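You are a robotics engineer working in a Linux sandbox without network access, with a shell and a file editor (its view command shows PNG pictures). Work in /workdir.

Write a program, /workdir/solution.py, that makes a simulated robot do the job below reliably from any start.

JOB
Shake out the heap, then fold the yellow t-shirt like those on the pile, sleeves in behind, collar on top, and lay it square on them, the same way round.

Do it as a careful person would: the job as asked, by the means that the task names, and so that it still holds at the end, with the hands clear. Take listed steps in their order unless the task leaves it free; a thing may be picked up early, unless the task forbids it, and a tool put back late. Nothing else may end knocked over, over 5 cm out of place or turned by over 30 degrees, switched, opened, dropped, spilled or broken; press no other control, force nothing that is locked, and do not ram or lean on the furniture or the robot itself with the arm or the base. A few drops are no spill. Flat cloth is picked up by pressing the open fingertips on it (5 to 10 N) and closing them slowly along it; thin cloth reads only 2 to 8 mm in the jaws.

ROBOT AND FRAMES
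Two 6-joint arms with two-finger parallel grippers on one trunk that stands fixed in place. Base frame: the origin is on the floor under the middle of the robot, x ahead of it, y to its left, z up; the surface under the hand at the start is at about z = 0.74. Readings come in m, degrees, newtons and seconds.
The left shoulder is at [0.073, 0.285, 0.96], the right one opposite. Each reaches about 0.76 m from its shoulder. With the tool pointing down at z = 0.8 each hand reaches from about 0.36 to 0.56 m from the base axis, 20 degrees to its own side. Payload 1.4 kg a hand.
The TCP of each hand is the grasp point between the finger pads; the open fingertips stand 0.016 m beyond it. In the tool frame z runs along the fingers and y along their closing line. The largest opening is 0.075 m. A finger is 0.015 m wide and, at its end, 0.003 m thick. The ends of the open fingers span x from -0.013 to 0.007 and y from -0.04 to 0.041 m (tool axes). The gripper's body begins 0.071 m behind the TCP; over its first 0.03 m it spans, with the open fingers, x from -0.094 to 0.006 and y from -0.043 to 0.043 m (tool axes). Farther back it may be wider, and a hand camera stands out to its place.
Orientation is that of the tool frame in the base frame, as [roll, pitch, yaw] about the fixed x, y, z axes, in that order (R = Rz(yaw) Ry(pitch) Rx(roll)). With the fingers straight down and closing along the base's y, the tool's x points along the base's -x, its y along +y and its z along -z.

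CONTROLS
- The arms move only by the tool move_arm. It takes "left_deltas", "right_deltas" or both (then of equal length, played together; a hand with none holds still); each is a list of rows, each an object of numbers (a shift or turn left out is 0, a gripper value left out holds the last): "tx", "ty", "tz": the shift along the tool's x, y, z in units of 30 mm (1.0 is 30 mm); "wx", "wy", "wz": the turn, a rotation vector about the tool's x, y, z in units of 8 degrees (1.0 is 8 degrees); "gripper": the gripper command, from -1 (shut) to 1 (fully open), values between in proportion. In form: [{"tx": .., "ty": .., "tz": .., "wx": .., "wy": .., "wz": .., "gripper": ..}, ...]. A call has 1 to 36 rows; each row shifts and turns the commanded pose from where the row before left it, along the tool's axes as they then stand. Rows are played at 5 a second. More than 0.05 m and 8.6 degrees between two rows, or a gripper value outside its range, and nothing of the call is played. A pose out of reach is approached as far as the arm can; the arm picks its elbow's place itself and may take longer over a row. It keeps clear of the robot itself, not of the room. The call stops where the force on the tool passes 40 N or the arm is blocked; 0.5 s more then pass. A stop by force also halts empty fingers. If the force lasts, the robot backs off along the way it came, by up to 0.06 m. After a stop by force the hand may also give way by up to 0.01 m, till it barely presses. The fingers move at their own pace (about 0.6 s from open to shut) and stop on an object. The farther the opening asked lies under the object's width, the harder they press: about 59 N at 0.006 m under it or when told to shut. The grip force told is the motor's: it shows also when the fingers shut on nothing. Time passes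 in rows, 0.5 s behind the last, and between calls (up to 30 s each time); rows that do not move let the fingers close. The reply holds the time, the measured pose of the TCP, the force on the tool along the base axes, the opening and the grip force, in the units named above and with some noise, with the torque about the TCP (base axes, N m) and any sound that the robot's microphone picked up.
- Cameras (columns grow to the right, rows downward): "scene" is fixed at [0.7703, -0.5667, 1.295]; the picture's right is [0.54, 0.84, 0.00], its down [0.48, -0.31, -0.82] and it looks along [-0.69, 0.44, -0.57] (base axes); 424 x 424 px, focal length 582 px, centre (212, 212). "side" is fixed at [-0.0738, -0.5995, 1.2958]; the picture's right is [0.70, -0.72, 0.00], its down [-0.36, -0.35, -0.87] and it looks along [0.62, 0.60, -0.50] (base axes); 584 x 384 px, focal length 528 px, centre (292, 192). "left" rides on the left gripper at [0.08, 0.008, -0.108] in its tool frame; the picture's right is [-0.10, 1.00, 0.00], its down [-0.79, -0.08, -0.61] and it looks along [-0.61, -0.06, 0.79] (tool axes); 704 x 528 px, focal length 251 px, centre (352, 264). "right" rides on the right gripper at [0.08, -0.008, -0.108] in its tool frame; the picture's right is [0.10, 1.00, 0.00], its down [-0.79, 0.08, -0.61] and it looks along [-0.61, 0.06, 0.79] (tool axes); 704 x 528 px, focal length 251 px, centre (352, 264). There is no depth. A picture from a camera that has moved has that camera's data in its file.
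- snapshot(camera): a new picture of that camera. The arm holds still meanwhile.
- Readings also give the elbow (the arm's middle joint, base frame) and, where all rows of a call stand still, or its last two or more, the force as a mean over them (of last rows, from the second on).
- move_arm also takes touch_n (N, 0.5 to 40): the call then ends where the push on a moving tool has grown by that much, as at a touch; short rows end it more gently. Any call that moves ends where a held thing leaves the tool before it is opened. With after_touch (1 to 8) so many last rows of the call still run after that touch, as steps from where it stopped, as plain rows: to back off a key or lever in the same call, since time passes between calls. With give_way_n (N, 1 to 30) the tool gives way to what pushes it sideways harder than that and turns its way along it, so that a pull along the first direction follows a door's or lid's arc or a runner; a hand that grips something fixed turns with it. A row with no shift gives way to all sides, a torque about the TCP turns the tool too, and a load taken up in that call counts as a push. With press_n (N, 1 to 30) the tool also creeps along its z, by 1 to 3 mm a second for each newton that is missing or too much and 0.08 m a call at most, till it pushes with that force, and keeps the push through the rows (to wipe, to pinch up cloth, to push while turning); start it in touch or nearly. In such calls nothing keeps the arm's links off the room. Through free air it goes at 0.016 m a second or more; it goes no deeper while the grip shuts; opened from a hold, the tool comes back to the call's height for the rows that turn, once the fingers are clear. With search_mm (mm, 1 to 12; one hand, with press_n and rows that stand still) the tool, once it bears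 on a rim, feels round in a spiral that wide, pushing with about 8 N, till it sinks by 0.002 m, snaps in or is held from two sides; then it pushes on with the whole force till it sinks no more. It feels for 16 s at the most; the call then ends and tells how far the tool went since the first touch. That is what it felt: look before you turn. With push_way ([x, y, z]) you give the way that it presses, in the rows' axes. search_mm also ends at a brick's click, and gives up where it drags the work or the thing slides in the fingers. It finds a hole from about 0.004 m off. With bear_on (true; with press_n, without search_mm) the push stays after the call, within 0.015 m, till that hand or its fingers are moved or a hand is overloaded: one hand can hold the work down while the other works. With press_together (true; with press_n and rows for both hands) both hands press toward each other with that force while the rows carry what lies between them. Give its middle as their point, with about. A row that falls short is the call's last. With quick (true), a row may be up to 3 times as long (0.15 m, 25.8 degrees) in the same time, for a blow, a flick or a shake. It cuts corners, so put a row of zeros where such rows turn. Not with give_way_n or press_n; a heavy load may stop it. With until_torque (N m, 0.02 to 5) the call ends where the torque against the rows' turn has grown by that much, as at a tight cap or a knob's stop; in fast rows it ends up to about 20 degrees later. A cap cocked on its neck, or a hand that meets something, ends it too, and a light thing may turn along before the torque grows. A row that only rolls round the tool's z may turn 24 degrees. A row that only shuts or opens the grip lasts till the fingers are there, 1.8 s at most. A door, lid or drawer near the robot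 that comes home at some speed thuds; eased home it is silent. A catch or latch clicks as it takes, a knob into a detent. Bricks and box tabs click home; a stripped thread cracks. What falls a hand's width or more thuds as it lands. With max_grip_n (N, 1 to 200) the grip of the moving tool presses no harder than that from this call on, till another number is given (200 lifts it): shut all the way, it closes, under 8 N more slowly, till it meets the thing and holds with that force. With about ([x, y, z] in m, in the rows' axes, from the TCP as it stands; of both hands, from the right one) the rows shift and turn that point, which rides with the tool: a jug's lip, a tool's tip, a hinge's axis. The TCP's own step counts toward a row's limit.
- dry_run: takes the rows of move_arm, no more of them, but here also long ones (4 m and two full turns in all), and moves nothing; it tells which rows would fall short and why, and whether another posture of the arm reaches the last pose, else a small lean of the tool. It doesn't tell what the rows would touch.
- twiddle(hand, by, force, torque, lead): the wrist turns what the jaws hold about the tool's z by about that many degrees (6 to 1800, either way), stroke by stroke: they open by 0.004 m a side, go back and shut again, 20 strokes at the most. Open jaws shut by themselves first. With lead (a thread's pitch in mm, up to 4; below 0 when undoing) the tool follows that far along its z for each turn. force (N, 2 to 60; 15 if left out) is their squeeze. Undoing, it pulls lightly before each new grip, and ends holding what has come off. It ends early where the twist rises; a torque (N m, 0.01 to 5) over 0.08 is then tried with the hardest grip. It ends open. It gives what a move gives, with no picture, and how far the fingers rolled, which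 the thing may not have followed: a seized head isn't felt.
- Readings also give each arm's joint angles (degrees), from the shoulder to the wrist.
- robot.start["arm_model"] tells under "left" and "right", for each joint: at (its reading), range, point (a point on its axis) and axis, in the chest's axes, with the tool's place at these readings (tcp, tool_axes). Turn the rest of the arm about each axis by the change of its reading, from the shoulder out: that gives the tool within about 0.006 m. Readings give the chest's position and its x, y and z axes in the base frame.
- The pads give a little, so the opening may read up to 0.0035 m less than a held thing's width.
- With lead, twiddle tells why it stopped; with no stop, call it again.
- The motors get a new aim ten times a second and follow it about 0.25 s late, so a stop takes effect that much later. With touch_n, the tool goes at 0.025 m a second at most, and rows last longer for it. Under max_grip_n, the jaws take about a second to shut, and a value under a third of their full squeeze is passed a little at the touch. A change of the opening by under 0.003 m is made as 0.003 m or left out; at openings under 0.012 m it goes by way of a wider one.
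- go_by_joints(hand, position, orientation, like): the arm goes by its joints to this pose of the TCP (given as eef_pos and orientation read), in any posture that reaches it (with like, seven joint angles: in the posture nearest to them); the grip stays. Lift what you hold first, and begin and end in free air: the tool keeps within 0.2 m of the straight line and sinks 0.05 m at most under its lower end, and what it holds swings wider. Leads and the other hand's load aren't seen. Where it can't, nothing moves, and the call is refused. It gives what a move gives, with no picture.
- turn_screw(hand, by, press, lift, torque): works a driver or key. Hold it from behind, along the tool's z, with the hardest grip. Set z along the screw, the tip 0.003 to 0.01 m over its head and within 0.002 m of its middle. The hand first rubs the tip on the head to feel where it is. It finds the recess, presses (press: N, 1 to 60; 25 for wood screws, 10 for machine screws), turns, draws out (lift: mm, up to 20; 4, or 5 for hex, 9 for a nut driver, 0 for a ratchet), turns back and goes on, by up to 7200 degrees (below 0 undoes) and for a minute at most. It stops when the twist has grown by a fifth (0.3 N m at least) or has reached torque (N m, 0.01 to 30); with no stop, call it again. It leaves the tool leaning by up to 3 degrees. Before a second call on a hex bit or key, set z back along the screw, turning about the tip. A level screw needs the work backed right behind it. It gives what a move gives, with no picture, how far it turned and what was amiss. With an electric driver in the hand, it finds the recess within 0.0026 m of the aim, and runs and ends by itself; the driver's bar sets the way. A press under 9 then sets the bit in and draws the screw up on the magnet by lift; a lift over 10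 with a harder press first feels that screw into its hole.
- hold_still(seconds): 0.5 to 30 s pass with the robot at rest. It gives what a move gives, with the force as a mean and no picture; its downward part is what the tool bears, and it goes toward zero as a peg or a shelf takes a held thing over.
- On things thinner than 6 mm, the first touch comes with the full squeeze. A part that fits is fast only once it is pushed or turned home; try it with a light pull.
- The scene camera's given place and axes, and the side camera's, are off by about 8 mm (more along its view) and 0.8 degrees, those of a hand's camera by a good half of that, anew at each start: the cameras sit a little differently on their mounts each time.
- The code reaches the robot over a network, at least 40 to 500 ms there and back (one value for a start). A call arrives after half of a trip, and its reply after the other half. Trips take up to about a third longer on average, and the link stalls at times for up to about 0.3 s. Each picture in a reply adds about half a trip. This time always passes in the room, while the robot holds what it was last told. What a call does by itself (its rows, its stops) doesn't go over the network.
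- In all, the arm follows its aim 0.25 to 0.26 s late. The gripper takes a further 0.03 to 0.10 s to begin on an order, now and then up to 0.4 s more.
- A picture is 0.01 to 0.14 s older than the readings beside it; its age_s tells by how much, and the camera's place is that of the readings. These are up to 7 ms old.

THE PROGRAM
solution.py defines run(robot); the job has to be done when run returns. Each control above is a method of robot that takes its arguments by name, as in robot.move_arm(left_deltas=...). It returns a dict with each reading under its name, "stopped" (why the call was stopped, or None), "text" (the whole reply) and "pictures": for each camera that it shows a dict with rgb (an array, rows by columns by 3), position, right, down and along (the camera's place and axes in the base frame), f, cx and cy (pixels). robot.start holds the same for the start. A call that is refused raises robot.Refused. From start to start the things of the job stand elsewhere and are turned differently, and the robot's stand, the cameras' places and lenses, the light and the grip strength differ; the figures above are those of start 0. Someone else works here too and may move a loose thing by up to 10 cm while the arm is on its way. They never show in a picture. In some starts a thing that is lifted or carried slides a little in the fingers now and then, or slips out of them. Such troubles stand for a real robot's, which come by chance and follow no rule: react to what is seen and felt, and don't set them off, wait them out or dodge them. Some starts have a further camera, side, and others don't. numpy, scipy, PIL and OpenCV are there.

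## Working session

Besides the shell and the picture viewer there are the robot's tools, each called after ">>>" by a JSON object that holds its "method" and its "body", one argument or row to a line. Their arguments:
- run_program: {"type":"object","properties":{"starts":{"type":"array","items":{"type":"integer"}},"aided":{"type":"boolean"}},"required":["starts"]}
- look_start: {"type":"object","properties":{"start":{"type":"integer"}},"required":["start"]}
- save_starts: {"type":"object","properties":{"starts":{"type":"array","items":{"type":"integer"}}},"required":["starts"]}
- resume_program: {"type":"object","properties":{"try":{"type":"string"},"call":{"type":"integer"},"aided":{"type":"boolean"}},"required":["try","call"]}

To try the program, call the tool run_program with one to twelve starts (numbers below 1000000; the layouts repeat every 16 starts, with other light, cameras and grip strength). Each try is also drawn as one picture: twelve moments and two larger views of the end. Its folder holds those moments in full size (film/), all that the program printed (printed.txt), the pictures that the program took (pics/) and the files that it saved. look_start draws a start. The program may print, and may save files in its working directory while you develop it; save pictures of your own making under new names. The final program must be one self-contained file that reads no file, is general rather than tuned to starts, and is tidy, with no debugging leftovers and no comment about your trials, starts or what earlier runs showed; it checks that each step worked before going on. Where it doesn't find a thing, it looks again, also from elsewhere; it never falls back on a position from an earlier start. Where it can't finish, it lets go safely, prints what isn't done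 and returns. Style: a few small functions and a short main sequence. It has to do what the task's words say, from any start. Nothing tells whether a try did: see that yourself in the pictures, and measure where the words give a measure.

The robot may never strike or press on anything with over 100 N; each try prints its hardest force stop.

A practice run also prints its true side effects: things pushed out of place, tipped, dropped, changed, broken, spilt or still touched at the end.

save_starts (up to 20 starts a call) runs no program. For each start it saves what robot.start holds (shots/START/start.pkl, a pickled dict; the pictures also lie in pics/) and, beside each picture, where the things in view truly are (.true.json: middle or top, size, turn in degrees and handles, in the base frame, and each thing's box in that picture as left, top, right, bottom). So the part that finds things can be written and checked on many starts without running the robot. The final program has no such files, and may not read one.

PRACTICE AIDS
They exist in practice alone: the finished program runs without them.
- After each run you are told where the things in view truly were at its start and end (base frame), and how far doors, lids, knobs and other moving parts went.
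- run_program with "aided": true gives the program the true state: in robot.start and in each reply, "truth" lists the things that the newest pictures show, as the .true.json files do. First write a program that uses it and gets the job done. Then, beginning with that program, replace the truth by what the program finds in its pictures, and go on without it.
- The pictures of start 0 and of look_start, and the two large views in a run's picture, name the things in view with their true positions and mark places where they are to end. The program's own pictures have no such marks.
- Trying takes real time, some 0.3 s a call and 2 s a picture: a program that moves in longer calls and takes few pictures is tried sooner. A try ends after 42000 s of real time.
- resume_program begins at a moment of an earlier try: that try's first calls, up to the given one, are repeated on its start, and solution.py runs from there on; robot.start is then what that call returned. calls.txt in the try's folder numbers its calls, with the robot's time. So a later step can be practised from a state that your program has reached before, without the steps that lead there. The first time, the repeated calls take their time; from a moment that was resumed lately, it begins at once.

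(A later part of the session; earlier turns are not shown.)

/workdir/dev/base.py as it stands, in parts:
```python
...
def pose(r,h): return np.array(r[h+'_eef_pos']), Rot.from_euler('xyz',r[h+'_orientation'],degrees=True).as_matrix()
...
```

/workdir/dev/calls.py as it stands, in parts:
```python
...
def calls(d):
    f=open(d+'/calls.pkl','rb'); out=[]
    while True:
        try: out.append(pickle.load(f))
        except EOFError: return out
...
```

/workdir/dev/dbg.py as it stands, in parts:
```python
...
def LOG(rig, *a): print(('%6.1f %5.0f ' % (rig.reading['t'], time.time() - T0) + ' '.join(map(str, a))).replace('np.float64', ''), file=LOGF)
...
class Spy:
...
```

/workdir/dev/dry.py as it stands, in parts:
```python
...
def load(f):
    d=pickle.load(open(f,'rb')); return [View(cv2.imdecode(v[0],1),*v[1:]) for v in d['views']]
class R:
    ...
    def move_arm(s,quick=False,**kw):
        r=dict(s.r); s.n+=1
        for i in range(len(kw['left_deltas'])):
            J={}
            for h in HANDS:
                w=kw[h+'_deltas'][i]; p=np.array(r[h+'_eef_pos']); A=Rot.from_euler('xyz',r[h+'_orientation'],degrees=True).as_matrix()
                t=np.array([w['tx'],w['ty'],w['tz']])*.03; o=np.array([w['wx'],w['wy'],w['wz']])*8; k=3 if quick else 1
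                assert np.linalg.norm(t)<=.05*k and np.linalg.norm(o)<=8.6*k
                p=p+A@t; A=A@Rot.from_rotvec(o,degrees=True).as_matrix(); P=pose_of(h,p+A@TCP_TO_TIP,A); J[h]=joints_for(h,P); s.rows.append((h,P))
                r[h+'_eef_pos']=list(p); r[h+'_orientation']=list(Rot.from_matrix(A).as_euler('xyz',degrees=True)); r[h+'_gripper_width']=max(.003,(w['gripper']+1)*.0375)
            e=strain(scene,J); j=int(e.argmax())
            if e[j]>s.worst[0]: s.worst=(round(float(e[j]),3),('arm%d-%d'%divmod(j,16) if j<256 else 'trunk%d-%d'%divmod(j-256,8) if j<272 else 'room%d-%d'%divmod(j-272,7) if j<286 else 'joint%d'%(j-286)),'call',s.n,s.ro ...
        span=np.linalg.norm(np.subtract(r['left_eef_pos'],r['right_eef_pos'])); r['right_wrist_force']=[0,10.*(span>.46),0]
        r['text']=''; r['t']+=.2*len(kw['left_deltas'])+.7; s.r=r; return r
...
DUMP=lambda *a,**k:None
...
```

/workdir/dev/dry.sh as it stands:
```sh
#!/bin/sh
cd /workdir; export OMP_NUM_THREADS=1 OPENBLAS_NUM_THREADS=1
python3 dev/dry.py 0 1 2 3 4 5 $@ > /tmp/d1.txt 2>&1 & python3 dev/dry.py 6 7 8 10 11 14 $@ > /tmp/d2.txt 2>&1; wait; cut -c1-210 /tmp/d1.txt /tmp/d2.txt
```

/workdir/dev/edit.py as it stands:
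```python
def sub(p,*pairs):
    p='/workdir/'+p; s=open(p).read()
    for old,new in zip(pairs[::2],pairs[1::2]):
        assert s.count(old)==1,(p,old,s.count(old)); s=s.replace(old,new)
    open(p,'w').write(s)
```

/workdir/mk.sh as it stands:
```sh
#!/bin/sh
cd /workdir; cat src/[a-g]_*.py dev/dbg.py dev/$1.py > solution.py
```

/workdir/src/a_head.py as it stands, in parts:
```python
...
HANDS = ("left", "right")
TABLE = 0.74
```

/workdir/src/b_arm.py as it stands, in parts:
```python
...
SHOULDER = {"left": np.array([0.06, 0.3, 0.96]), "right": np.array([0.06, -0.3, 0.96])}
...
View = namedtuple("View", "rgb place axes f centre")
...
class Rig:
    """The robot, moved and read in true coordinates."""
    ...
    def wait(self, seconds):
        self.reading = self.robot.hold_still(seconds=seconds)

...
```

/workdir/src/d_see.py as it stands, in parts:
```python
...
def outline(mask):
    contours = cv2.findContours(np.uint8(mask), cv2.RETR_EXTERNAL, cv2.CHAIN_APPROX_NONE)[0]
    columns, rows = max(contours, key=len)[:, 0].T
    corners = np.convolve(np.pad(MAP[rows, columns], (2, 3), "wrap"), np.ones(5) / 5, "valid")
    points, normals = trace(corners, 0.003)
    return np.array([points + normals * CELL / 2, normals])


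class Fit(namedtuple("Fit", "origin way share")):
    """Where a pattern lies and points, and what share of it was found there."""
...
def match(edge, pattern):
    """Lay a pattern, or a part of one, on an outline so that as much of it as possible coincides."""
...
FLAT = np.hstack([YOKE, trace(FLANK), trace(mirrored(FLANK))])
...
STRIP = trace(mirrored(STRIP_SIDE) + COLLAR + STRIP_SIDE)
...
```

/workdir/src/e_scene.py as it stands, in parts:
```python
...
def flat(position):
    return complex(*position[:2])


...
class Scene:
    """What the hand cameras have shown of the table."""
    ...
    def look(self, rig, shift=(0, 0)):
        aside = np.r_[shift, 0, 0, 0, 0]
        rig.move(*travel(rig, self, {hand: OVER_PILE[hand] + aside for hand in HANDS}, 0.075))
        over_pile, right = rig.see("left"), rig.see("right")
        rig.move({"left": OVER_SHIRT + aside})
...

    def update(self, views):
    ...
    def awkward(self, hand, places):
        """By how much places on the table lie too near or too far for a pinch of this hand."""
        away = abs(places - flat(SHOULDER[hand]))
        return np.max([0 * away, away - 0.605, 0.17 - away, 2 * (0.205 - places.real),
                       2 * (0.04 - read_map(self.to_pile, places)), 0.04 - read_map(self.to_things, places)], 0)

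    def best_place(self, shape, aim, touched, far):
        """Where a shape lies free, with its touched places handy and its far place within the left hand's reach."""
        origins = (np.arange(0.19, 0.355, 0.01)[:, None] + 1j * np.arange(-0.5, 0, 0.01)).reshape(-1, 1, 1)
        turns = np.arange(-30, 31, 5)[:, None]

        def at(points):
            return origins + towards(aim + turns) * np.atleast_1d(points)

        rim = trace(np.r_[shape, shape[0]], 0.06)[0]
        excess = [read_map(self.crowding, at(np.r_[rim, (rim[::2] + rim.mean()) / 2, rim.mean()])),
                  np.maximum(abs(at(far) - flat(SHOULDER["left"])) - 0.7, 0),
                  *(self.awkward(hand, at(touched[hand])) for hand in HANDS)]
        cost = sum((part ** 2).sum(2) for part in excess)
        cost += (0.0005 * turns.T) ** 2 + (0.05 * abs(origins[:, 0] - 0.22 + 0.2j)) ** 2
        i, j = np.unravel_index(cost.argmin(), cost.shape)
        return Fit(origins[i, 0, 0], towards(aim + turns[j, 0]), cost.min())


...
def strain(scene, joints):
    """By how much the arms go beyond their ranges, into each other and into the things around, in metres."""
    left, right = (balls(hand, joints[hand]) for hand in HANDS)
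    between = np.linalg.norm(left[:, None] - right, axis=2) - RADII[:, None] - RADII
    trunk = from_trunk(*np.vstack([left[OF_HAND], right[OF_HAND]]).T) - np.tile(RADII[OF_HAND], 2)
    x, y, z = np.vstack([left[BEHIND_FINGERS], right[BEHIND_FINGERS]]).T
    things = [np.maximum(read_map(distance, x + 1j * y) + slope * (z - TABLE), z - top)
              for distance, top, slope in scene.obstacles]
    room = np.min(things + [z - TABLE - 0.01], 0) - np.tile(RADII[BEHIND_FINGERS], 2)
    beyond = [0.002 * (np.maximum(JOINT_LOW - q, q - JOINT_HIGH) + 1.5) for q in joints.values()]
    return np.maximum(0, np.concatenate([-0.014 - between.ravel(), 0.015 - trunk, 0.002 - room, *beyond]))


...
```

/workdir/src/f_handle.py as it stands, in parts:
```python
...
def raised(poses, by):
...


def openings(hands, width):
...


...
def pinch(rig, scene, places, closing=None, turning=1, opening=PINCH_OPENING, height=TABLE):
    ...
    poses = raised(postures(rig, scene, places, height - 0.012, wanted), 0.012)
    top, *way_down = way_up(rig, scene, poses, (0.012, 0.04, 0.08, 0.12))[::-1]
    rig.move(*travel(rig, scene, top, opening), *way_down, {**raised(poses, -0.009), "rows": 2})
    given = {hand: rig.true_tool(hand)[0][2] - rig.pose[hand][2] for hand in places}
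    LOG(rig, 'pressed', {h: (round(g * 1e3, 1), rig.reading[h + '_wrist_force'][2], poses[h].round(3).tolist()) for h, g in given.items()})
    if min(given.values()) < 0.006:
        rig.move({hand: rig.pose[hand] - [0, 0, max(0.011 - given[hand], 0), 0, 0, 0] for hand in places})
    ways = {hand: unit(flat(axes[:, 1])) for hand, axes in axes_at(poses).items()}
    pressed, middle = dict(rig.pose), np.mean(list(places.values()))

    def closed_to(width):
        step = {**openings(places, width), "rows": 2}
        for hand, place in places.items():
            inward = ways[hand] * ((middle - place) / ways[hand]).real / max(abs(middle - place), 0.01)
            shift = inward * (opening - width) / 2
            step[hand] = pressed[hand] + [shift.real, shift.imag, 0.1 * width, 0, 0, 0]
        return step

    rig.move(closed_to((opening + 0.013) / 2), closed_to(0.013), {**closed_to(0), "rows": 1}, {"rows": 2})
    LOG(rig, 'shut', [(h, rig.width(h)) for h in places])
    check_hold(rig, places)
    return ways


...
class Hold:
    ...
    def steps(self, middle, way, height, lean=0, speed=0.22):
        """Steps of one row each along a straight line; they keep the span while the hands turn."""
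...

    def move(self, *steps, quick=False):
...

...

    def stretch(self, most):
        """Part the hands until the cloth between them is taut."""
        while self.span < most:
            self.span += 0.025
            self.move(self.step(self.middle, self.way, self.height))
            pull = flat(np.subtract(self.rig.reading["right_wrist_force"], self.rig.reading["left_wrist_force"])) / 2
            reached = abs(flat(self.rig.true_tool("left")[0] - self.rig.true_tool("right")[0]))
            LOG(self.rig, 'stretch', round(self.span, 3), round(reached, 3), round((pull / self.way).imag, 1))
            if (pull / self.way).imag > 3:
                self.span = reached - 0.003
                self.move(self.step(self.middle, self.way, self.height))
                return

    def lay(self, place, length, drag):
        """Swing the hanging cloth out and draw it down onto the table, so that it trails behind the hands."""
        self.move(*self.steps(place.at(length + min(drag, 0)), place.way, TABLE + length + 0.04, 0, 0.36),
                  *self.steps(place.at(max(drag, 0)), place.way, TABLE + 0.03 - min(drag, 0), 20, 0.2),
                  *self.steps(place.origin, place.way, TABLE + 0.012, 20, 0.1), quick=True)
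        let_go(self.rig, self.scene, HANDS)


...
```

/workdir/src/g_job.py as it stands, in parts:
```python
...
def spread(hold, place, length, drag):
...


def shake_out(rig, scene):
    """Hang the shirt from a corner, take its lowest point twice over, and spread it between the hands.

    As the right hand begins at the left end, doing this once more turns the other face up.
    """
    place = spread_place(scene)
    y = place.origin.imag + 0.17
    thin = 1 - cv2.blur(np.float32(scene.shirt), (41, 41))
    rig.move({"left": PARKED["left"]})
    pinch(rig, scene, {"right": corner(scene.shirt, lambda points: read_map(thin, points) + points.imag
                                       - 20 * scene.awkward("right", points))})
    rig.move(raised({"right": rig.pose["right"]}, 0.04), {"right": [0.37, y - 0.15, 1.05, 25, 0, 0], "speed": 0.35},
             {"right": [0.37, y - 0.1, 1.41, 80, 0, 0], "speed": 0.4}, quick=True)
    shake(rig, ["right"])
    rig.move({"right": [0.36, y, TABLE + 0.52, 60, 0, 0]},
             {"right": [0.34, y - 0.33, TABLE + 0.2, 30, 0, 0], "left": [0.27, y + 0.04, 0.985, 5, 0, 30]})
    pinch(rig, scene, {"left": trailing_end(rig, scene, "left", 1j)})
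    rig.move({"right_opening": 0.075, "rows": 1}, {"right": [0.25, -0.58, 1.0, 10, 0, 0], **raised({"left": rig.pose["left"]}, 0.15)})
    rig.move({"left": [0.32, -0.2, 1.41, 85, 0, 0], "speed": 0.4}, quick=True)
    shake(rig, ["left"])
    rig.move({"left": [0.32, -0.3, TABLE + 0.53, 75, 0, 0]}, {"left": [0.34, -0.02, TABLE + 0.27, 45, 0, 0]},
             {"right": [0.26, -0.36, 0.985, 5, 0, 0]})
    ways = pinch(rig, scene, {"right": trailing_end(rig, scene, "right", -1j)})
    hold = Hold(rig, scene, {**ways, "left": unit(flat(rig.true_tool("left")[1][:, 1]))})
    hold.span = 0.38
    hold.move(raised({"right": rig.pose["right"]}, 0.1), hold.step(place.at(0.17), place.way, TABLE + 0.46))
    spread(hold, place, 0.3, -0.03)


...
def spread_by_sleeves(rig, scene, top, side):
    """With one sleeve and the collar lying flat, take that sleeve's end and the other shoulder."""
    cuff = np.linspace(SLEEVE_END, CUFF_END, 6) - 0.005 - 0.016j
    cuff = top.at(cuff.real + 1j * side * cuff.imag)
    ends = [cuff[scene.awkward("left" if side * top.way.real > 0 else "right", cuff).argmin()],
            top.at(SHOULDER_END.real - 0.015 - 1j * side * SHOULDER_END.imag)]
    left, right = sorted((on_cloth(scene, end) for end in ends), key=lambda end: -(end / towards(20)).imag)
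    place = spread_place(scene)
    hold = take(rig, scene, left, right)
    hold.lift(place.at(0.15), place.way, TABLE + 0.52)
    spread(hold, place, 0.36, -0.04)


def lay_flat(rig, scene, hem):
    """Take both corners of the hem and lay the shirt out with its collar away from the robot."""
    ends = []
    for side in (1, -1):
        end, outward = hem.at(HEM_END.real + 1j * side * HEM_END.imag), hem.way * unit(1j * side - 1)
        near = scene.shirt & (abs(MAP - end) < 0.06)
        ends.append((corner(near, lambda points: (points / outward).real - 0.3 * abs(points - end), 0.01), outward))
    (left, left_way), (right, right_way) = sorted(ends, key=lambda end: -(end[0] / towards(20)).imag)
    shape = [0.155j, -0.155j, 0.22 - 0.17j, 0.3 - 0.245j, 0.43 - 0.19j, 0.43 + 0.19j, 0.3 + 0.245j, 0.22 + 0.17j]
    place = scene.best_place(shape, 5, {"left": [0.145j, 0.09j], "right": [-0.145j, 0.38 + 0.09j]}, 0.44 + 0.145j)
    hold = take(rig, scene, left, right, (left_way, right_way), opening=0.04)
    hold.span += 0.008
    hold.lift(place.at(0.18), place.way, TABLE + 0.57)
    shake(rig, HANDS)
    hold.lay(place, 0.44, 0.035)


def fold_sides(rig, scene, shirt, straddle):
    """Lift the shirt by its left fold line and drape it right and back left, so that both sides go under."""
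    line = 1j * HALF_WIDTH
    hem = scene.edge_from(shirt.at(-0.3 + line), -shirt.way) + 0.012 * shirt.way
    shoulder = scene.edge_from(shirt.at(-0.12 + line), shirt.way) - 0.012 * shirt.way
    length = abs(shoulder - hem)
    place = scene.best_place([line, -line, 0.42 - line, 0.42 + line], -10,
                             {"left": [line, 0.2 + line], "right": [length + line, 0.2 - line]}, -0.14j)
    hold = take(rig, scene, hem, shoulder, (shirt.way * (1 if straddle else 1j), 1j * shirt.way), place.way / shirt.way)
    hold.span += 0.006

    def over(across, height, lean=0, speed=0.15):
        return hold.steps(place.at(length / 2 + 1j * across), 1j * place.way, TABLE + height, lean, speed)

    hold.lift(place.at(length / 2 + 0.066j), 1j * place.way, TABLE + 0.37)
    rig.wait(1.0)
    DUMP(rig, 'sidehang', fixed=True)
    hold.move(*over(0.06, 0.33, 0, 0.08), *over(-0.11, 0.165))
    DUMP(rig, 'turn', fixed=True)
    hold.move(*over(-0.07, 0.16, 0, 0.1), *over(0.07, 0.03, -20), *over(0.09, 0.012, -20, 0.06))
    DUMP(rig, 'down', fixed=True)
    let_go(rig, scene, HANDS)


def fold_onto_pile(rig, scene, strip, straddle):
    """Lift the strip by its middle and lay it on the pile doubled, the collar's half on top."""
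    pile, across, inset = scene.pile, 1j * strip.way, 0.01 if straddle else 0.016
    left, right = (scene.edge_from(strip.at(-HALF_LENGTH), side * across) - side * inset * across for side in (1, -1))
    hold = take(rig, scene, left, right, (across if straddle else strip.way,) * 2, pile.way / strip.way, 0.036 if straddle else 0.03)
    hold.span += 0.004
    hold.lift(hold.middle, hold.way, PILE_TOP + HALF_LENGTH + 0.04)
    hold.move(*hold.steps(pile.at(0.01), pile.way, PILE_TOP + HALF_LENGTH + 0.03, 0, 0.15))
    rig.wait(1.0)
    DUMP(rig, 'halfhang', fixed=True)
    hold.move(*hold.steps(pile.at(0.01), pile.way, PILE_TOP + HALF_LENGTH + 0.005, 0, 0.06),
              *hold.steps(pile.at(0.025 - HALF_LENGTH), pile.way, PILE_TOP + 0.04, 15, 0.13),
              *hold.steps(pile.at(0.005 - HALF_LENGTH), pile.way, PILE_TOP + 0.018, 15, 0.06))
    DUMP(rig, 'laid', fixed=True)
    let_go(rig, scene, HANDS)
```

View /workdir/dev/m1.png

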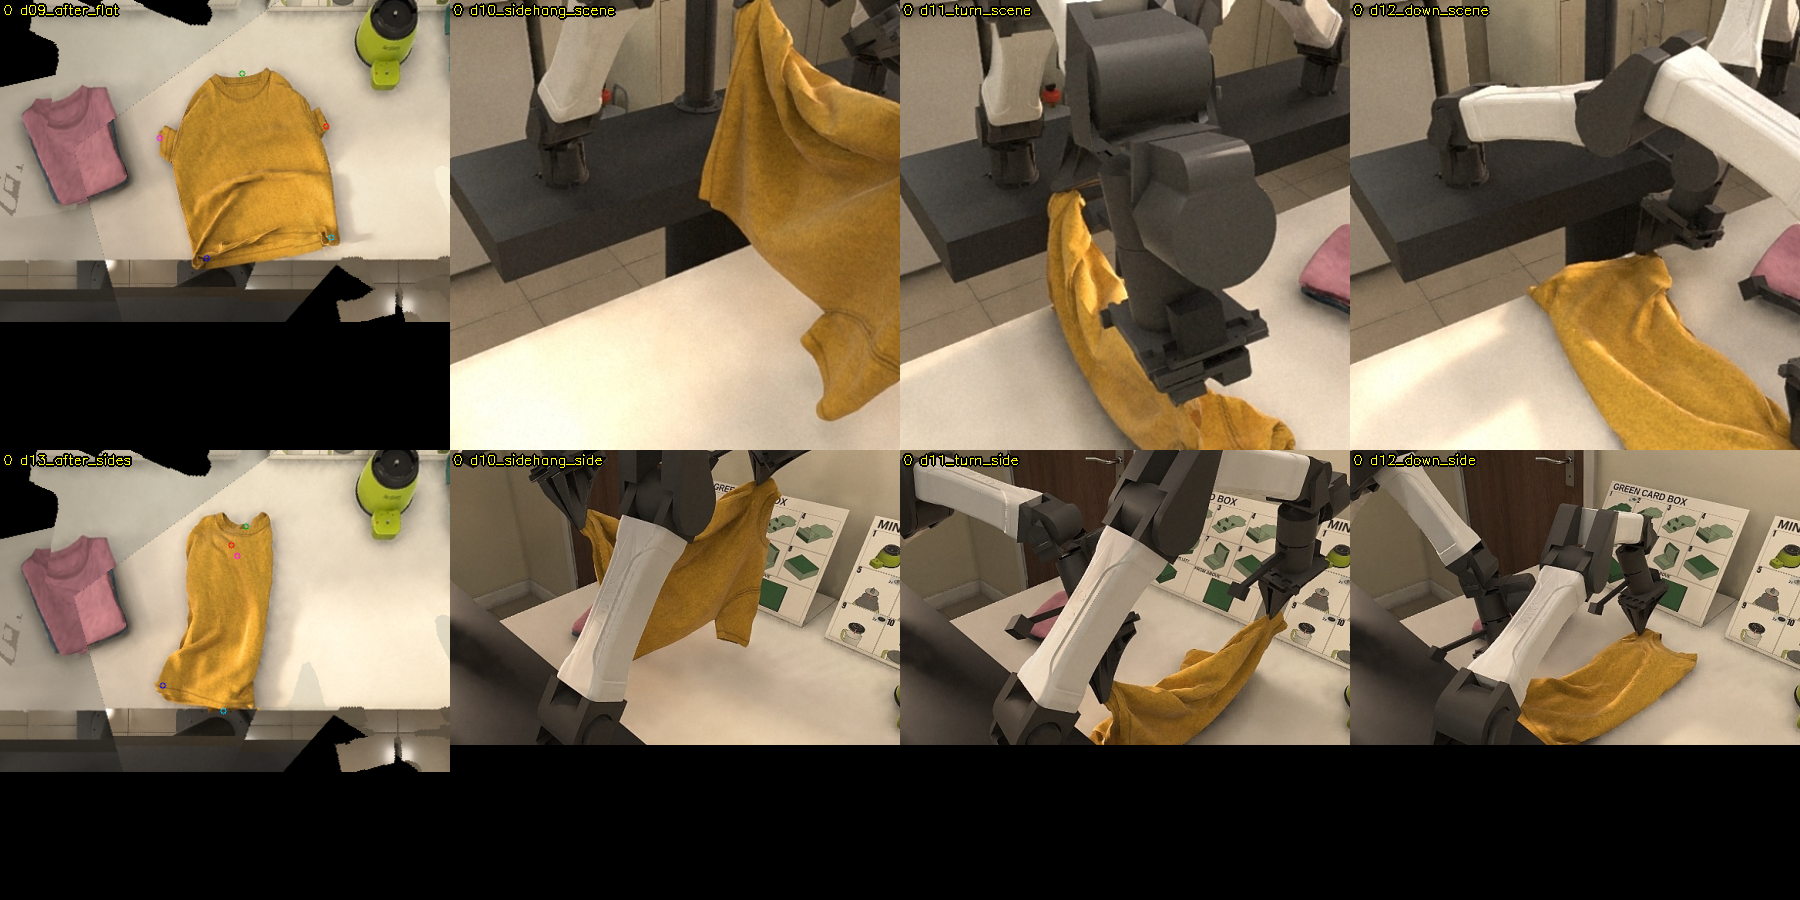

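```bash
cd /workdir && cat > /tmp/e.py <<'E'
exec(open('dev/edit.py').read())
sub('src/e_scene.py',
 '[-0.014 - between.ravel(), 0.015 - trunk,', '[-0.008 - between.ravel(), 0.023 - trunk,',
 '2 * (0.205 - places.real)', '2 * (0.22 - places.real)')
sub('src/f_handle.py',
 '''    pressed, middle = dict(rig.pose), np.mean(list(places.values()))

    def closed_to(width):
        step = {**openings(places, width), "rows": 2}
        for hand, place in places.items():
            inward = ways[hand] * ((middle - place) / ways[hand]).real / max(abs(middle - place), 0.01)
            shift = inward * (opening - width) / 2
            step[hand] = pressed[hand] + [shift.real, shift.imag, 0.1 * width, 0, 0, 0]
        return step
''','''    pressed = {hand: rig.pose[hand] for hand in places}

    def closed_to(width):
        return {**raised(pressed, 0.1 * width), **openings(places, width), "rows": 2}
''',
 '''        self.move(*self.steps(place.at(length + min(drag, 0)), place.way, TABLE + length + 0.04, 0, 0.36),
                  *self.steps(place.at(max(drag, 0)), place.way, TABLE + 0.03 - min(drag, 0), 20, 0.2),
                  *self.steps(place.origin, place.way, TABLE + 0.012, 20, 0.1), quick=True)
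''','''        self.move(*self.steps(place.at(length + min(drag, 0)), place.way, self.height), {"rows": 3})
        self.move(*self.steps(self.middle, place.way, TABLE + length + 0.02),
                  *self.steps(place.at(max(drag, 0)), place.way, TABLE + 0.03 - min(drag, 0), 20, 0.2),
                  *self.steps(place.origin, place.way, TABLE + 0.012, 20, 0.1))
''')
E
python3 /tmp/e.py; grep -n "def lay" -A14 old/srcH/f_handle.py; grep -n "def lay_flat" -A16 old/srcH/g_job.py; grep -n "def pinch" -A28 old/srcH/f_handle.py; grep -n "def spread" -A8 old/srcH/g_job.py
```

```text
121:    def lay(self, place, depth, drag=0.02):
122-        """Draw the hanging cloth down onto the table, so that it trails behind the hands, and let go."""
123-        self.move(*self.steps(place.at(depth + drag), place.way, TABLE + depth + 0.03))
124-        self.move(*self.steps(place.at(max(drag, 0)), place.way, TABLE + 0.03 - min(drag, 0), 20, 0.2),
125-                  self.step(place.origin, place.way, TABLE + 0.012, 20, 0.1))
126-        let_go(self.rig, self.scene, HANDS)
127-
128-
129-def take(rig, scene, left, right, closing=None, turning=1):
130-    return Hold(rig, scene, pinch(rig, scene, {"left": left, "right": right}, closing, turning))
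71:def lay_flat(rig, scene, hem):
72-    """Take both corners of the hem and lay the shirt out with its collar away from the robot."""
73-    inside = HEM_END + 0.008 - 0.017j
74-    left, right = sorted(hem.at(np.array([inside, inside.conjugate()])), key=lambda end: -(end / towards(20)).imag)
75-    shape = [0.155j, -0.155j, 0.22 - 0.17j, 0.3 - 0.245j, 0.43 - 0.19j, 0.43 + 0.19j, 0.3 + 0.245j, 0.22 + 0.17j]
76-    place = best_place(scene, shape, 0.43, 0.285, 0.2 + 0.135j, 5)
77-    hold = take(rig, scene, left, right, left - right)
78-    hold.span += 0.008
79-    hold.lift(place.at(0.2), place.way, TABLE + 0.56)
80-    shake(rig, HANDS)
81-    hold.lay(place, 0.41)
82-
83-
84-def fold_in_half(rig, scene, shirt):
85-    """Lift the shirt by its middle and lay it down doubled, the collar's half on top."""
86-    place = best_place(scene, HALVED[0] + HALF_LENGTH, 0.25, 0.27, 0.02 - 0.09j, -30)
87-    hold = take(rig, scene, shirt.at(-HALF_LENGTH + 0.135j), shirt.at(-HALF_LENGTH - 0.135j), shirt.way, place.way / shirt.way)
24:def pinch(rig, scene, places, closing=None, turning=1, height=TABLE):
25-    """Press the open fingertips on the cloth and close them along it. Returns the ways in which they closed."""
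26-    wanted = {}
27-    for hand, place in places.items():
28-        natural = 1j * unit(place - flat(SHOULDER[hand]))
29-        way = natural if closing is None else unit(closing)
30-        wanted[hand] = pointing(way * np.sign((way * np.sqrt(turning + 0j) / natural).real))
31-    poses = raised(postures(rig, scene, places, height - 0.012, wanted), 0.012)
32-    axes = {hand: tool_at(hand, joints_for(hand, pose))[1] for hand, pose in poses.items()}
33-    rig.move({**postures(rig, scene, places, height + 0.12, axes, poses), **openings(places, PINCH_OPENING)},
34-             raised(poses, 0.04), raised(poses, 0.012), {**raised(poses, -0.009), "rows": 2})
35-    given = {hand: rig.true_tool(hand)[0][2] - rig.pose[hand][2] for hand in places}
36-    LOG(rig, 'pressed', {h: (round(g * 1e3, 1), rig.reading[h + '_wrist_force'][2], poses[h].round(2).tolist()) for h, g in given.items()})
37-    if min(given.values()) < 0.006:
38-        rig.move({hand: rig.pose[hand] - [0, 0, max(0.011 - given[hand], 0), 0, 0, 0] for hand in places})
39-    ways = {hand: unit(flat(axes[hand][:, 1])) for hand in places}
40-    pressed, middle = dict(rig.pose), np.mean(list(places.values()))
41-
42-    def closed_to(width):
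43-        step = {**openings(places, width), "rows": 2}
44-        for hand, place in places.items():
45-            inward = ways[hand] * ((middle - place) / ways[hand]).real / max(abs(middle - place), 0.01)
46-            shift = inward * (PINCH_OPENING - width) / 2
47-            step[hand] = pressed[hand] + [shift.real, shift.imag, 0.1 * width, 0, 0, 0]
48-        return step
49-
50-    rig.move(closed_to(0.021), closed_to(0.013), {**closed_to(0), "rows": 1}, {"rows": 2})
51-    LOG(rig, 'shut', [(h, rig.width(h)) for h in places])
52-    check_hold(rig, places)
19:def spread_place(scene):
20-    return best_place(scene, [0.25j, -0.25j, 0.32 - 0.17j, 0.32 + 0.17j], 0.29, 0.44, 0.29 + 0.12j, 10)
21-
22-
23:def spread(hold, place):
24-    hold.stretch(0.6)
25-    shake(hold.rig, HANDS)
26-    hold.lay(place, 0.31, -0.03)
27-
28-
29-def shake_out(rig, scene):
30-    """Hang the shirt from a corner, take its lowest point twice over, and spread it between the hands."""
31-    place = spread_place(scene)
--
58:def spread_by_sleeves(rig, scene, top, side):
59-    """With one sleeve and the collar lying flat, take that sleeve's end and the other shoulder."""
60-    cuff = np.linspace(SLEEVE_END, CUFF_END, 6) - 0.005 - 0.016j
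61-    cuff = top.at(cuff.real + 1j * side * cuff.imag)
62-    far = np.maximum(abs(cuff - flat(SHOULDER["left" if side * top.way.real > 0 else "right"])), 0.595)
63-    ends = [cuff[far.argmin()], top.at(SHOULDER_END.real - 0.015 - 1j * side * SHOULDER_END.imag)]
64-    left, right = sorted((on_cloth(scene, end) for end in ends), key=lambda end: -(end / towards(20)).imag)
65-    place = spread_place(scene)
66-    hold = take(rig, scene, left, right)
```

```bash
cd /workdir && cat > /tmp/e.py <<'E'
exec(open('dev/edit.py').read())
sub('src/g_job.py',
 '''def fold_sides(rig, scene, shirt, straddle):''','''def fold_sides(rig, scene, shirt):''',
 '''-shirt.way) + 0.012 * shirt.way''','''-shirt.way) + V.get('hem_in', 0.012) * shirt.way''',
 '''(shirt.way * (1 if straddle else 1j), 1j * shirt.way), place.way / shirt.way)
    hold.span += 0.006
''','''(shirt.way * V.get('hem_way', 1), V.get('top_way', 1j) * shirt.way), place.way / shirt.way, V.get('open', 0.03))
''',
 '''    rig.wait(1.0)
    DUMP(rig, 'sidehang', fixed=True)
''','''    hold.stretch(length + 0.08, 0.012)
    DUMP(rig, 'sidehang', fixed=True)
''',
 '''def fold_onto_pile(rig, scene, strip, straddle):''','''def fold_onto_pile(rig, scene, strip):''',
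 '''    pile, across, inset =''','''    straddle = V.get('straddle', 0)
    pile, across, inset =''')
sub('src/f_handle.py','def stretch(self, most):','def stretch(self, most, by=0.025):','self.span += 0.025','self.span += by')
E
python3 /tmp/e.py
cat >> dev/dbg.py <<'E'
V = {}
import glob, re
def calls_of(d):
    fh = open(d + '/calls.pkl', 'rb'); L = []
    try:
        while 1: L.append(pickle.load(fh))
    except Exception: return L
def load_dump(f):
    d = pickle.load(open(f, 'rb')); d['views'] = [View(cv2.imdecode(v[0], 1), *v[1:]) for v in d['views']]; return d
def resumed(rig):
    """Rebuild rig and scene at the moment that was resumed."""
    st = rig.robot.start; here = os.path.basename(os.getcwd()); k = re.search(r'start(\d+)', here).group(1)
    for d in sorted(glob.glob('/workdir/runs/*_start' + k + '*')):
        if d.endswith(here) or not os.path.exists(d + '/calls.pkl'): continue
        c = [c for c in calls_of(d) if len(c) > 5 and abs(c[3]['t'] - st['t']) < 0.15 and np.abs(np.subtract(c[3]['left_eef_pos'] + c[3]['right_eef_pos'], list(st['left_eef_pos']) + list(st['right_eef_pos']))).max() < 0.002]
        if c: break
    else: raise RuntimeError('no such moment %s %s' % (st['t'], here))
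    c = c[0]; rig.command, rig.pose = c[4], c[5]; scene = Scene(); fresh = False
    rig.opening = {h: (c[2][h + '_deltas'][-1]['gripper'] + 1) * .0375 for h in HANDS}
    if os.path.exists(d + '/scene0.pkl'): scene, rig.errors, rig.mount = (lambda s, e, m: ((scene.__dict__.update(s), scene)[1], e, m))(*pickle.load(open(d + '/scene0.pkl', 'rb')))
    for line in open(d + '/log.txt'):
        m = re.search(r'(d\d+_after\S*) call (\d+)', line)
        if m and int(m.group(2)) <= c[0] + 1:
            D = load_dump(d + '/' + m.group(1) + '.pkl'); rig.errors, rig.mount = D['errors'], D['mount']; scene.update(D['views']); fresh = int(m.group(2)) == c[0] + 1; TRUTH[0] = D['truth']
    pickle.dump((dict(bare=scene.bare, pile=scene.pile and tuple(scene.pile)), rig.errors, rig.mount), open('scene0.pkl', 'wb'))
    if type(scene.pile) is tuple: scene.pile = Fit(*scene.pile)
    LOG(rig, 'resumed', d, c[0], fresh)
    if not fresh: scene.look(rig)
    return scene
def variant(table):
    n = int(os.path.basename(os.getcwd())[:3]); V.update(table.get(n, {})); return n
E
cat > dev/exp8.py <<'E'

def main(rig):
    variant({12: dict(hem_way=1, hem_in=0.008, open=0.036), 13: dict(hem_way=1, hem_in=0.014, open=0.036, straddle=1), 14: dict(hem_way=1j, hem_in=0.01)})
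    scene = resumed(rig); LOG(rig, V)
    fit = match(outline(scene.shirt), FLAT); LOG(rig, fit)
    fold_sides(rig, scene, fit)
    scene.look(rig); DUMP(rig, 'after_sides', scene.views)
    fit = match(outline(scene.shirt), STRIP); LOG(rig, fit)
    if fit.way.real < 0: fit = Fit(fit.at(-0.41), -fit.way, fit.share)
    fold_onto_pile(rig, scene, fit)
    scene.look(rig); DUMP(rig, 'after_pile', scene.views)
def run(robot):
    rig = RIG[0] = Rig(Spy(robot))
    try: main(rig)
    except Exception as e:
        LOG(rig, traceback.format_exc()); print(repr(e)[:150])
E
./mk.sh exp8; sed -i 's/for c in (0,1): op(.sides%d.%c,lambda:fold_sides(rig,scene,setshirt(Fit(P.at(.415),P.way,1),WHOLE),c))/for c in (1,1j): V["hem_way"]=c; op("sides%s"%c,lambda:fold_sides(rig,scene,setshirt(Fit(P.at(.415),P.way,1),WHOLE)))/; s/for c in (0,1): op(.pile%d.%c,lambda:fold_onto_pile(rig,scene,setshirt(Fit(P.at(.4),P.way,1),NARROW),c))/for c in (0,1): V["straddle"]=c; op("pile%d"%c,lambda:fold_onto_pile(rig,scene,setshirt(Fit(P.at(.4),P.way,1),NARROW)))/' dev/dry.py; grep -n "op(" dev/dry.py | tail -3; time dev/dry.sh
```

```text
53:    if verbose: op('flat2',lambda:lay_flat(rig,scene,setshirt(Fit(P.at(.41),P.way,1),WHOLE)))
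54:    for c in (1,1j): V["hem_way"]=c; op("sides%s"%c,lambda:fold_sides(rig,scene,setshirt(Fit(P.at(.415),P.way,1),WHOLE)))
56:    for c in (0,1): V["straddle"]=c; op("pile%d"%c,lambda:fold_onto_pile(rig,scene,setshirt(Fit(P.at(.4),P.way,1),NARROW)))
0 sides1 sim 33 cpu 1.6 place (0.24-0.2j) -10 cost 0.001 (0.011, 'arm7-2', 'call', 5, [0.24, -0.19, 0.87, 25.83, -20.22, -10.19], [0.61, -0.15, 0.87, 31.8, 8.28, -7.0])  
1 sides1 sim 33 cpu 2.8 place (0.19-0.1j) -20 cost 0.007 (0.049, 'trunk0-0', 'call', 13, [0.15, -0.09, 0.84, 3.69, -19.93, 2.1], [0.58, -0.24, 0.84, 17.18, -0.82, -22.62])  
1 sides1j sim 34 cpu 2.7 place (0.19-0.1j) -20 cost 0.007 (0.048, 'trunk0-0', 'call', 13, [0.15, -0.09, 0.84, -17.21, -5.13, 77.99], [0.58, -0.24, 0.84, 17.25, -7.54, -20.11])  
1 pile0 sim 25 cpu 2.2  (0.008, 'arm13-7', 'call', 6, [0.27, 0.29, 0.81, -14.52, -12.97, -51.82], [0.2, 0.15, 0.81, -2.39, 18.86, -24.83])  
2 flat sim 29 cpu 2.2 place (0.21-0.25j) 0 cost 0.044 (0.022, 'joint2', 'call', 6, [0.65, -0.1, 1.32, 125.22, 7.15, 34.38], [0.65, -0.4, 1.32, 91.63, -4.1, 24.39])  
2 sides1 sim 33 cpu 2.6 place (0.21-0.22j) -10 cost 0.001 (0.023, 'trunk0-0', 'call', 13, [0.17, -0.23, 0.86, 10.59, -62.49, 8.04], [0.62, -0.31, 0.86, 25.78, 2.69, 4.31])  
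2 sides1j sim 32 cpu 2.6 place (0.21-0.22j) -10 cost 0.001 (0.023, 'trunk0-0', 'call', 13, [0.17, -0.23, 0.85, 5.58, -56.98, 41.12], [0.62, -0.31, 0.85, 27.31, 3.2, 2.73])  
3 sides1 sim 33 cpu 2.4 place (0.22-0.2j) -10 cost 0.000 (0.013, 'trunk0-0', 'call', 13, [0.18, -0.22, 0.86, 5.12, -69.21, -3.78], [0.63, -0.29, 0.86, 22.16, 2.77, -4.18])  
3 sides1j sim 31 cpu 2.3 place (0.22-0.2j) -10 cost 0.000 (0.022, 'arm7-2', 'call', 13, [0.17, -0.23, 0.87, 12.53, -25.44, 61.2], [0.62, -0.31, 0.88, 22.29, 9.24, -4.85])  
4 sides1 sim 35 cpu 2.6 place (0.21-0.2j) -10 cost 0.000 (0.023, 'trunk0-0', 'call', 13, [0.17, -0.21, 0.85, 2.74, -65.35, -0.31], [0.62, -0.29, 0.86, 22.24, 10.21, -4.96])  
4 sides1j sim 33 cpu 2.7 place (0.21-0.2j) -10 cost 0.000 (0.026, 'arm7-1', 'call', 13, [0.16, -0.23, 0.88, 14.27, -6.52, 55.13], [0.61, -0.31, 0.88, 26.79, 27.56, -9.67])  
5 sides1 sim 0 cpu 0.1 place (0.19-0.19j) -20 cost 0.005 0 Interrupted('out of reach') 
5 sides1j sim 37 cpu 3.5 place (0.19-0.19j) -20 cost 0.005 (0.048, 'trunk0-0', 'call', 13, [0.15, -0.18, 0.84, -1.92, -9.85, 57.73], [0.58, -0.33, 0.84, 17.52, 6.17, -12.08])  
6 sides1 sim 33 cpu 1.9 place (0.22-0.2j) -10 cost 0.000 (0.013, 'trunk0-0', 'call', 13, [0.18, -0.21, 0.86, 3.81, -71.6, -0.2], [0.63, -0.29, 0.86, 25.94, 5.4, -4.0])  
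6 sides1j sim 31 cpu 2.2 place (0.22-0.2j) -10 cost 0.000 (0.016, 'arm7-2', 'call', 13, [0.17, -0.24, 0.88, 19.73, -14.57, 64.17], [0.62, -0.32, 0.88, 25.1, 12.75, -4.26])  
7 flat sim 29 cpu 2.0 place (0.21-0.25j) 0 cost 0.079 (0.028, 'joint2', 'call', 6, [0.65, -0.1, 1.32, 126.95, 0.64, 3.23], [0.65, -0.4, 1.32, 90.4, -6.34, 52.58])  
7 sides1 sim 37 cpu 3.2 place (0.2-0.2j) -14 cost 0.003 (0.042, 'trunk0-0', 'call', 13, [0.16, -0.2, 0.84, 15.82, -11.31, 12.67], [0.6, -0.31, 0.84, 16.56, -5.42, 2.4])  
7 sides1j sim 38 cpu 2.9 place (0.2-0.2j) -14 cost 0.003 (0.041, 'trunk0-0', 'call', 13, [0.16, -0.2, 0.84, 12.21, -4.37, 37.96], [0.6, -0.31, 0.84, 16.22, 8.32, -5.37])  
7 pile0 sim 25 cpu 2.4  (0.016, 'trunk0-0', 'call', 6, [0.17, 0.16, 0.8, -48.85, -40.88, -50.21], [0.21, 0.01, 0.8, -3.41, 11.76, -111.52])  
7 pile1 sim 24 cpu 2.1  (0.017, 'trunk0-0', 'call', 7, [0.17, 0.16, 0.8, -38.71, -17.98, 21.45], [0.21, 0.0, 0.8, 11.58, -5.37, -57.35])  
8 flat sim 31 cpu 1.9 place (0.21-0.19j) 0 cost 0.094 (0.009, 'room1-1', 'call', 3, [0.54, -0.06, 0.73, 30.52, 1.06, 1.86], [0.6, -0.35, 0.72, 4.15, 2.06, 74.1])  
8 sides1 sim 38 cpu 3.2 place (0.19-0.2j) -20 cost 0.005 (0.047, 'trunk0-0', 'call', 13, [0.15, -0.19, 0.84, 6.39, -32.47, 6.96], [0.58, -0.34, 0.84, 15.86, -3.8, -12.0])  
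8 sides1j sim 38 cpu 3.1 place (0.19-0.2j) -20 cost 0.005 (0.047, 'trunk0-0', 'call', 13, [0.15, -0.19, 0.84, 5.74, -20.31, 27.34], [0.58, -0.34, 0.84, 11.52, -5.02, -9.57])  
10 sides1 sim 34 cpu 2.6 place (0.21-0.2j) -10 cost 0.000 (0.023, 'trunk0-0', 'call', 13, [0.17, -0.21, 0.86, 4.49, -59.55, 5.16], [0.62, -0.29, 0.86, 29.6, 2.64, -3.79])  
10 sides1j sim 34 cpu 2.7 place (0.21-0.2j) -10 cost 0.000 (0.024, 'arm7-1', 'call', 13, [0.16, -0.23, 0.88, 14.78, -7.09, 57.03], [0.61, -0.31, 0.88, 27.62, 26.81, 0.78])  
11 sides1 sim 34 cpu 2.4 place (0.22-0.2j) -10 cost 0.000 (0.013, 'trunk0-0', 'call', 13, [0.18, -0.22, 0.86, 5.12, -69.21, -3.78], [0.63, -0.29, 0.86, 22.16, 2.77, -4.18])  
11 sides1j sim 32 cpu 2.4 place (0.22-0.2j) -10 cost 0.000 (0.022, 'arm7-2', 'call', 13, [0.17, -0.23, 0.87, 12.53, -25.44, 61.2], [0.62, -0.31, 0.88, 22.29, 9.24, -4.85])  
14 flat sim 30 cpu 2.0 place (0.22-0.24j) 0 cost 0.025 (0.03, 'joint2', 'call', 6, [0.66, -0.08, 1.32, 122.98, 10.44, 54.56], [0.66, -0.39, 1.32, 93.07, -5.71, 24.09])  
14 sides1 sim 33 cpu 2.3 place (0.22-0.2j) -10 cost 0.000 (0.013, 'trunk0-0', 'call', 13, [0.18, -0.22, 0.86, 5.11, -69.23, -3.89], [0.63, -0.29, 0.86, 22.19, 3.27, -4.98])  
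14 sides1j sim 32 cpu 2.5 place (0.22-0.2j) -10 cost 0.000 (0.026, 'arm7-2', 'call', 13, [0.17, -0.23, 0.87, 14.33, -24.67, 50.43], [0.62, -0.31, 0.88, 22.81, 8.92, -6.09])  
real	1m33.494s
user	2m59.947s
sys	0m0.425s
```

```bash
cd /workdir && cat > /tmp/e.py <<'E'
exec(open('dev/edit.py').read())
sub('src/f_handle.py',
'''        self.move(*self.steps(place.at(length + min(drag, 0)), place.way, self.height), {"rows": 3})
        self.move(*self.steps(self.middle, place.way, TABLE + length + 0.02),
                  *self.steps(place.at(max(drag, 0)), place.way, TABLE + 0.03 - min(drag, 0), 20, 0.2),
''','''        self.move(*self.steps(place.at(length + drag), place.way, TABLE + length + 0.05))
        self.move(*self.steps(place.at(max(drag, 0)), place.way, TABLE + 0.03 - min(drag, 0), 20, 0.2),
''','Swing the hanging cloth out and draw it down','Draw the hanging cloth down')
sub('src/e_scene.py',
'''                  np.maximum(abs(at(far) - flat(SHOULDER["left"])) - 0.7, 0),
''','''                  np.maximum(abs(at(far) - flat(SHOULDER["left"])) - 0.7, 0), 2 * np.maximum(0.22 - at(far).real, 0),
''')
sub('src/g_job.py','hold.lay(place, 0.44, 0.035)','hold.lay(place, 0.41, 0.025)','0.2 - line]}, -0.14j)','0.2 - line]}, -0.11j)',
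 'spread(hold, place, 0.3, -0.03)','spread(hold, place, 0.31, -0.03)','spread(hold, place, 0.36, -0.04)','spread(hold, place, 0.34, -0.03)')
E
python3 /tmp/e.py; grep -n "hold = take(rig, scene, left, right)" -A4 old/srcH/g_job.py; sed -i 's/10\.\*(span>\.46)/10.*(span>(.385 if abs(r["left_eef_pos"][1]-r["right_eef_pos"][1])<.25 else .46))/' dev/dry.py; ./mk.sh exp8; python3 dev/dry.py 5 7 11 1 | cut -c1-200
```

```text
66:    hold = take(rig, scene, left, right)
67-    hold.lift(place.at(0.17), place.way, TABLE + 0.5)
68-    spread(hold, place)
69-
70-
5 sides1 sim 0 cpu 0.1 place (0.21-0.23j) 0 cost 0.055 0 Interrupted('out of reach') 
5 sides1j sim 34 cpu 3.0 place (0.21-0.23j) 0 cost 0.055 (0.021, 'trunk0-0', 'call', 13, [0.17, -0.25, 0.86, 13.93, -57.87, 45.27], [0.63, -0.25, 0.86, 25.68, 3.34, -3.33])  
7 sides1j sim 31 cpu 2.3 place (0.22-0.25j) -5 cost 0.030 (0.012, 'trunk0-0', 'call', 13, [0.18, -0.26, 0.86, 21.43, -65.84, 44.8], [0.63, -0.3, 0.86, 29.72, -1.98, 4.91])  ('LOOK', (0.012, 'trunk0-0'
7 pile0 sim 24 cpu 2.1  (0.016, 'trunk0-0', 'call', 6, [0.17, 0.16, 0.8, -39.02, -17.15, 19.01], [0.21, 0.01, 0.8, -6.51, 8.03, -111.52])  
7 pile1 sim 24 cpu 2.0  (0.017, 'trunk0-0', 'call', 7, [0.17, 0.16, 0.8, -38.74, -17.9, 20.6], [0.21, 0.0, 0.8, 11.05, -1.95, -48.91])  
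11 sides1 sim 30 cpu 2.0 place (0.24-0.21j) -10 cost 0.001 (0.014, 'arm7-2', 'call', 4, [0.23, -0.13, 0.9, 14.41, -10.01, -24.21], [0.61, -0.15, 0.9, 32.1, 11.37, -15.6])  
1 sides1 sim 37 cpu 2.8 place (0.24-0.24j) 20 cost 0.046 (0.022, 'arm7-3', 'call', 4, [0.21, -0.11, 0.9, 18.11, -3.64, 26.85], [0.58, -0.06, 0.91, 28.8, 9.13, -19.99])  
1 sides1j sim 35 cpu 2.7 place (0.24-0.24j) 20 cost 0.046 (0.019, 'room1-3', 'call', 13, [0.19, -0.23, 0.82, 15.47, -47.52, 96.74], [0.62, -0.08, 0.82, 25.37, 16.28, 51.58])  
1 pile0 sim 27 cpu 2.1  (0.009, 'arm11-11', 'call', 7, [0.27, 0.29, 0.81, 5.5, -18.08, -111.52], [0.2, 0.15, 0.82, -0.96, 20.45, -20.08])  
```

```bash
cd /workdir && sed -i "s/variant({.*/variant({}); V.update({'11': dict(hem_way=1, hem_in=0.01, open=0.036), '7': dict(hem_way=1j, hem_in=0.02, straddle=1), '5': dict(hem_way=1j, hem_in=0.02)}[os.getcwd().split('start')[-1]])/" dev/exp8.py && ./mk.sh exp8
```

```text
(no output)
```

>>> {"method": "resume_program", "body": {
  "try": "009_start11",
  "call": 92,
  "aided": true
}}

```text
start 11: the program ran to its end; ended at 189 s after 0 calls; force stops 0; side effects: none; picture: runs/012_start11/film.png
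truly, at the start (base frame, m): yellow t-shirt middle [0.366, -0.305, 0.772], its own corners (two of the hem, then the upper outer ends) [[0.37, -0.384, 0.741], [0.362, -0.312, 0.741], [0.464, -0.256, 0.741], [0.289, -0.36, 0.741]], the middle of its top edge [0.388, -0.221, 0.745], 21% lying open; folded pink t-shirt middle [0.358, 0.084, 0.771], turned -99.0 degrees; folded blue t-shirt middle [0.367, 0.081, 0.75], turned -102.0 degrees; mini blender base middle [0.589, -0.553, 0.782], turned -90.0 degrees
truly, at the end (base frame, m): yellow t-shirt middle [0.379, -0.236, 0.746], its own corners (two of the hem, then the upper outer ends) [[0.226, -0.374, 0.754], [0.217, -0.101, 0.749], [0.443, -0.028, 0.751], [0.436, -0.421, 0.748]], the middle of its top edge [0.579, -0.232, 0.744], 83% lying open; folded pink t-shirt middle [0.358, 0.084, 0.771], turned -99.0 degrees; folded blue t-shirt middle [0.367, 0.081, 0.75], turned -102.0 degrees
Interrupted('out of reach')
```

>>> {"method": "resume_program", "body": {
  "try": "009_start7",
  "call": 95,
  "aided": true
}}

```text
start 7: the program ran to its end; ended at 214 s after 1 calls; force stops 0; side effects: none; picture: runs/013_start7/film.png
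truly, at the start (base frame, m): yellow t-shirt middle [0.334, -0.311, 0.772], its own corners (two of the hem, then the upper outer ends) [[0.33, -0.232, 0.741], [0.338, -0.304, 0.741], [0.236, -0.36, 0.741], [0.411, -0.256, 0.741]], the middle of its top edge [0.312, -0.395, 0.745], 20% lying open; folded pink t-shirt middle [0.296, 0.096, 0.771], turned -79.0 degrees; folded blue t-shirt middle [0.306, 0.108, 0.75], turned -81.0 degrees; mini blender base middle [0.539, -0.553, 0.782], turned -90.0 degrees
truly, at the end (base frame, m): yellow t-shirt middle [0.358, -0.258, 0.745], its own corners (two of the hem, then the upper outer ends) [[0.184, -0.394, 0.762], [0.19, -0.122, 0.749], [0.439, -0.031, 0.741], [0.462, -0.495, 0.748]], the middle of its top edge [0.554, -0.252, 0.751], 88% lying open; folded pink t-shirt middle [0.296, 0.097, 0.771], turned -80.0 degrees; folded blue t-shirt middle [0.306, 0.108, 0.75], turned -81.0 degrees; leaflet middle [0.724, -0.038, 0.873], turned -90.0 degrees; mini blender base middle [0.539, -0.553, 0.782], turned -90.0 degrees; leaflet middle [0.724, -0.518, 0.873], turned -90.0 degrees
Interrupted('left hand out of reach, approached as far as the arm can: row 29 (row 29: the arm would meet the other arm; short by 0.021 m and 3.0 degr
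```

```bash
cd /workdir; ls runs | tail -3; for d in runs/01[23]*; do cut -c1-200 $d/log.txt; done
```

```text
011_start9
012_start11
013_start7
 189.4   766 resumed /workdir/runs/009_start11 92 True
 189.4   766 {'hem_way': 1, 'hem_in': 0.01, 'open': 0.036}
 189.4   766 Fit(origin=np.complex128(0.585809352287993-0.23478109468981492j), way=np.complex128(0.9999756587246622+0.006977245744425486j), share=(0.9768585078941616))
 189.4   767 strained False [0.194-0.148j 0.546-0.145j] 0.728 260 4.0 [-17.917 -42.648 -97.092   4.055  -2.735  -0.722]
 189.4   767 Traceback (most recent call last):
  File "solution.py", line 961, in run
    try: main(rig)
         ~~~~^^^^^
  File "solution.py", line 953, in main
    fold_sides(rig, scene, fit)
    ~~~~~~~~~~^^^^^^^^^^^^^^^^^
  File "solution.py", line 857, in fold_sides
    hold = take(rig, scene, hem, shoulder, (shirt.way * V.get('hem_way', 1), V.get('top_way', 1j) * shirt.way), place.way / shirt.way, V.get('open', 0.03))
  File "solution.py", line 742, in take
    return Hold(rig, scene, pinch(rig, scene, {"left": left, "right": right}, closing, turning, opening))
                            ~~~~~^^^^^^^^^^^^^^^^^^^^^^^^^^^^^^^^^^^^^^^^^^^^^^^^^^^^^^^^^^^^^^^^^^^^^^^
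  File "solution.py", line 650, in pinch
    poses = raised(postures(rig, scene, places, height - 0.012, wanted), 0.012)
                   ~~~~~~~~^^^^^^^^^^^^^^^^^^^^^^^^^^^^^^^^^^^^^^^^^^^^
  File "solution.py", line 596, in postures
    raise Interrupted("out of reach")
<run_path>.Interrupted: out of reach

 205.3   781 resumed /workdir/runs/009_start7 95 True
 205.3   781 {'hem_way': 1j, 'hem_in': 0.02, 'straddle': 1}
 205.3   781 Fit(origin=np.complex128(0.5683252967430492-0.22961889959975643j), way=np.complex128(0.9955166250054156+0.09458672918452429j), share=(0.79454276372147))
 205.3   781 strained False [0.183-0.176j 0.526-0.143j] 0.728 262 2.9 [ -8.286 -19.701  -9.626   8.796  -2.045  -0.874]
 205.3   781 strained True [0.183-0.176j 0.526-0.143j] 0.78 256 1.7 [ -4.766 -19.551  -7.371   0.52    0.058   0.004]
 205.3   781 strained True [0.183-0.176j 0.526-0.143j] 0.82 256 2.0 [ -1.107 -10.936 -13.905  -4.12    4.992   2.017]
 205.3   781 strained True [0.183-0.176j 0.526-0.143j] 0.86 256 1.9 [  6.052   8.654   1.324   2.476  -5.954 -14.359]
 214.2   787 Traceback (most recent call last):
  File "solution.py", line 961, in run
    try: main(rig)
         ~~~~^^^^^
  File "solution.py", line 953, in main
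    fold_sides(rig, scene, fit)
    ~~~~~~~~~~^^^^^^^^^^^^^^^^^
  File "solution.py", line 857, in fold_sides
    hold = take(rig, scene, hem, shoulder, (shirt.way * V.get('hem_way', 1), V.get('top_way', 1j) * shirt.way), place.way / shirt.way, V.get('open', 0.03))
  File "solution.py", line 742, in take
    return Hold(rig, scene, pinch(rig, scene, {"left": left, "right": right}, closing, turning, opening))
                            ~~~~~^^^^^^^^^^^^^^^^^^^^^^^^^^^^^^^^^^^^^^^^^^^^^^^^^^^^^^^^^^^^^^^^^^^^^^^
  File "solution.py", line 652, in pinch
    rig.move(*travel(rig, scene, top, opening), *way_down, {**raised(poses, -0.009), "rows": 2})
    ~~~~~~~~^^^^^^^^^^^^^^^^^^^^^^^^^^^^^^^^^^^^^^^^^^^^^^^^^^^^^^^^^^^^^^^^^^^^^^^^^^^^^^^^^^^^
  File "solution.py", line 171, in move
    raise Interrupted(self.reading["stopped"] or short[0])
<run_path>.Interrupted: left hand out of reach, approached as far as the arm can: row 29 (row 29: the arm would meet the other arm; short by 0.021 m and 3.0 degrees)
```

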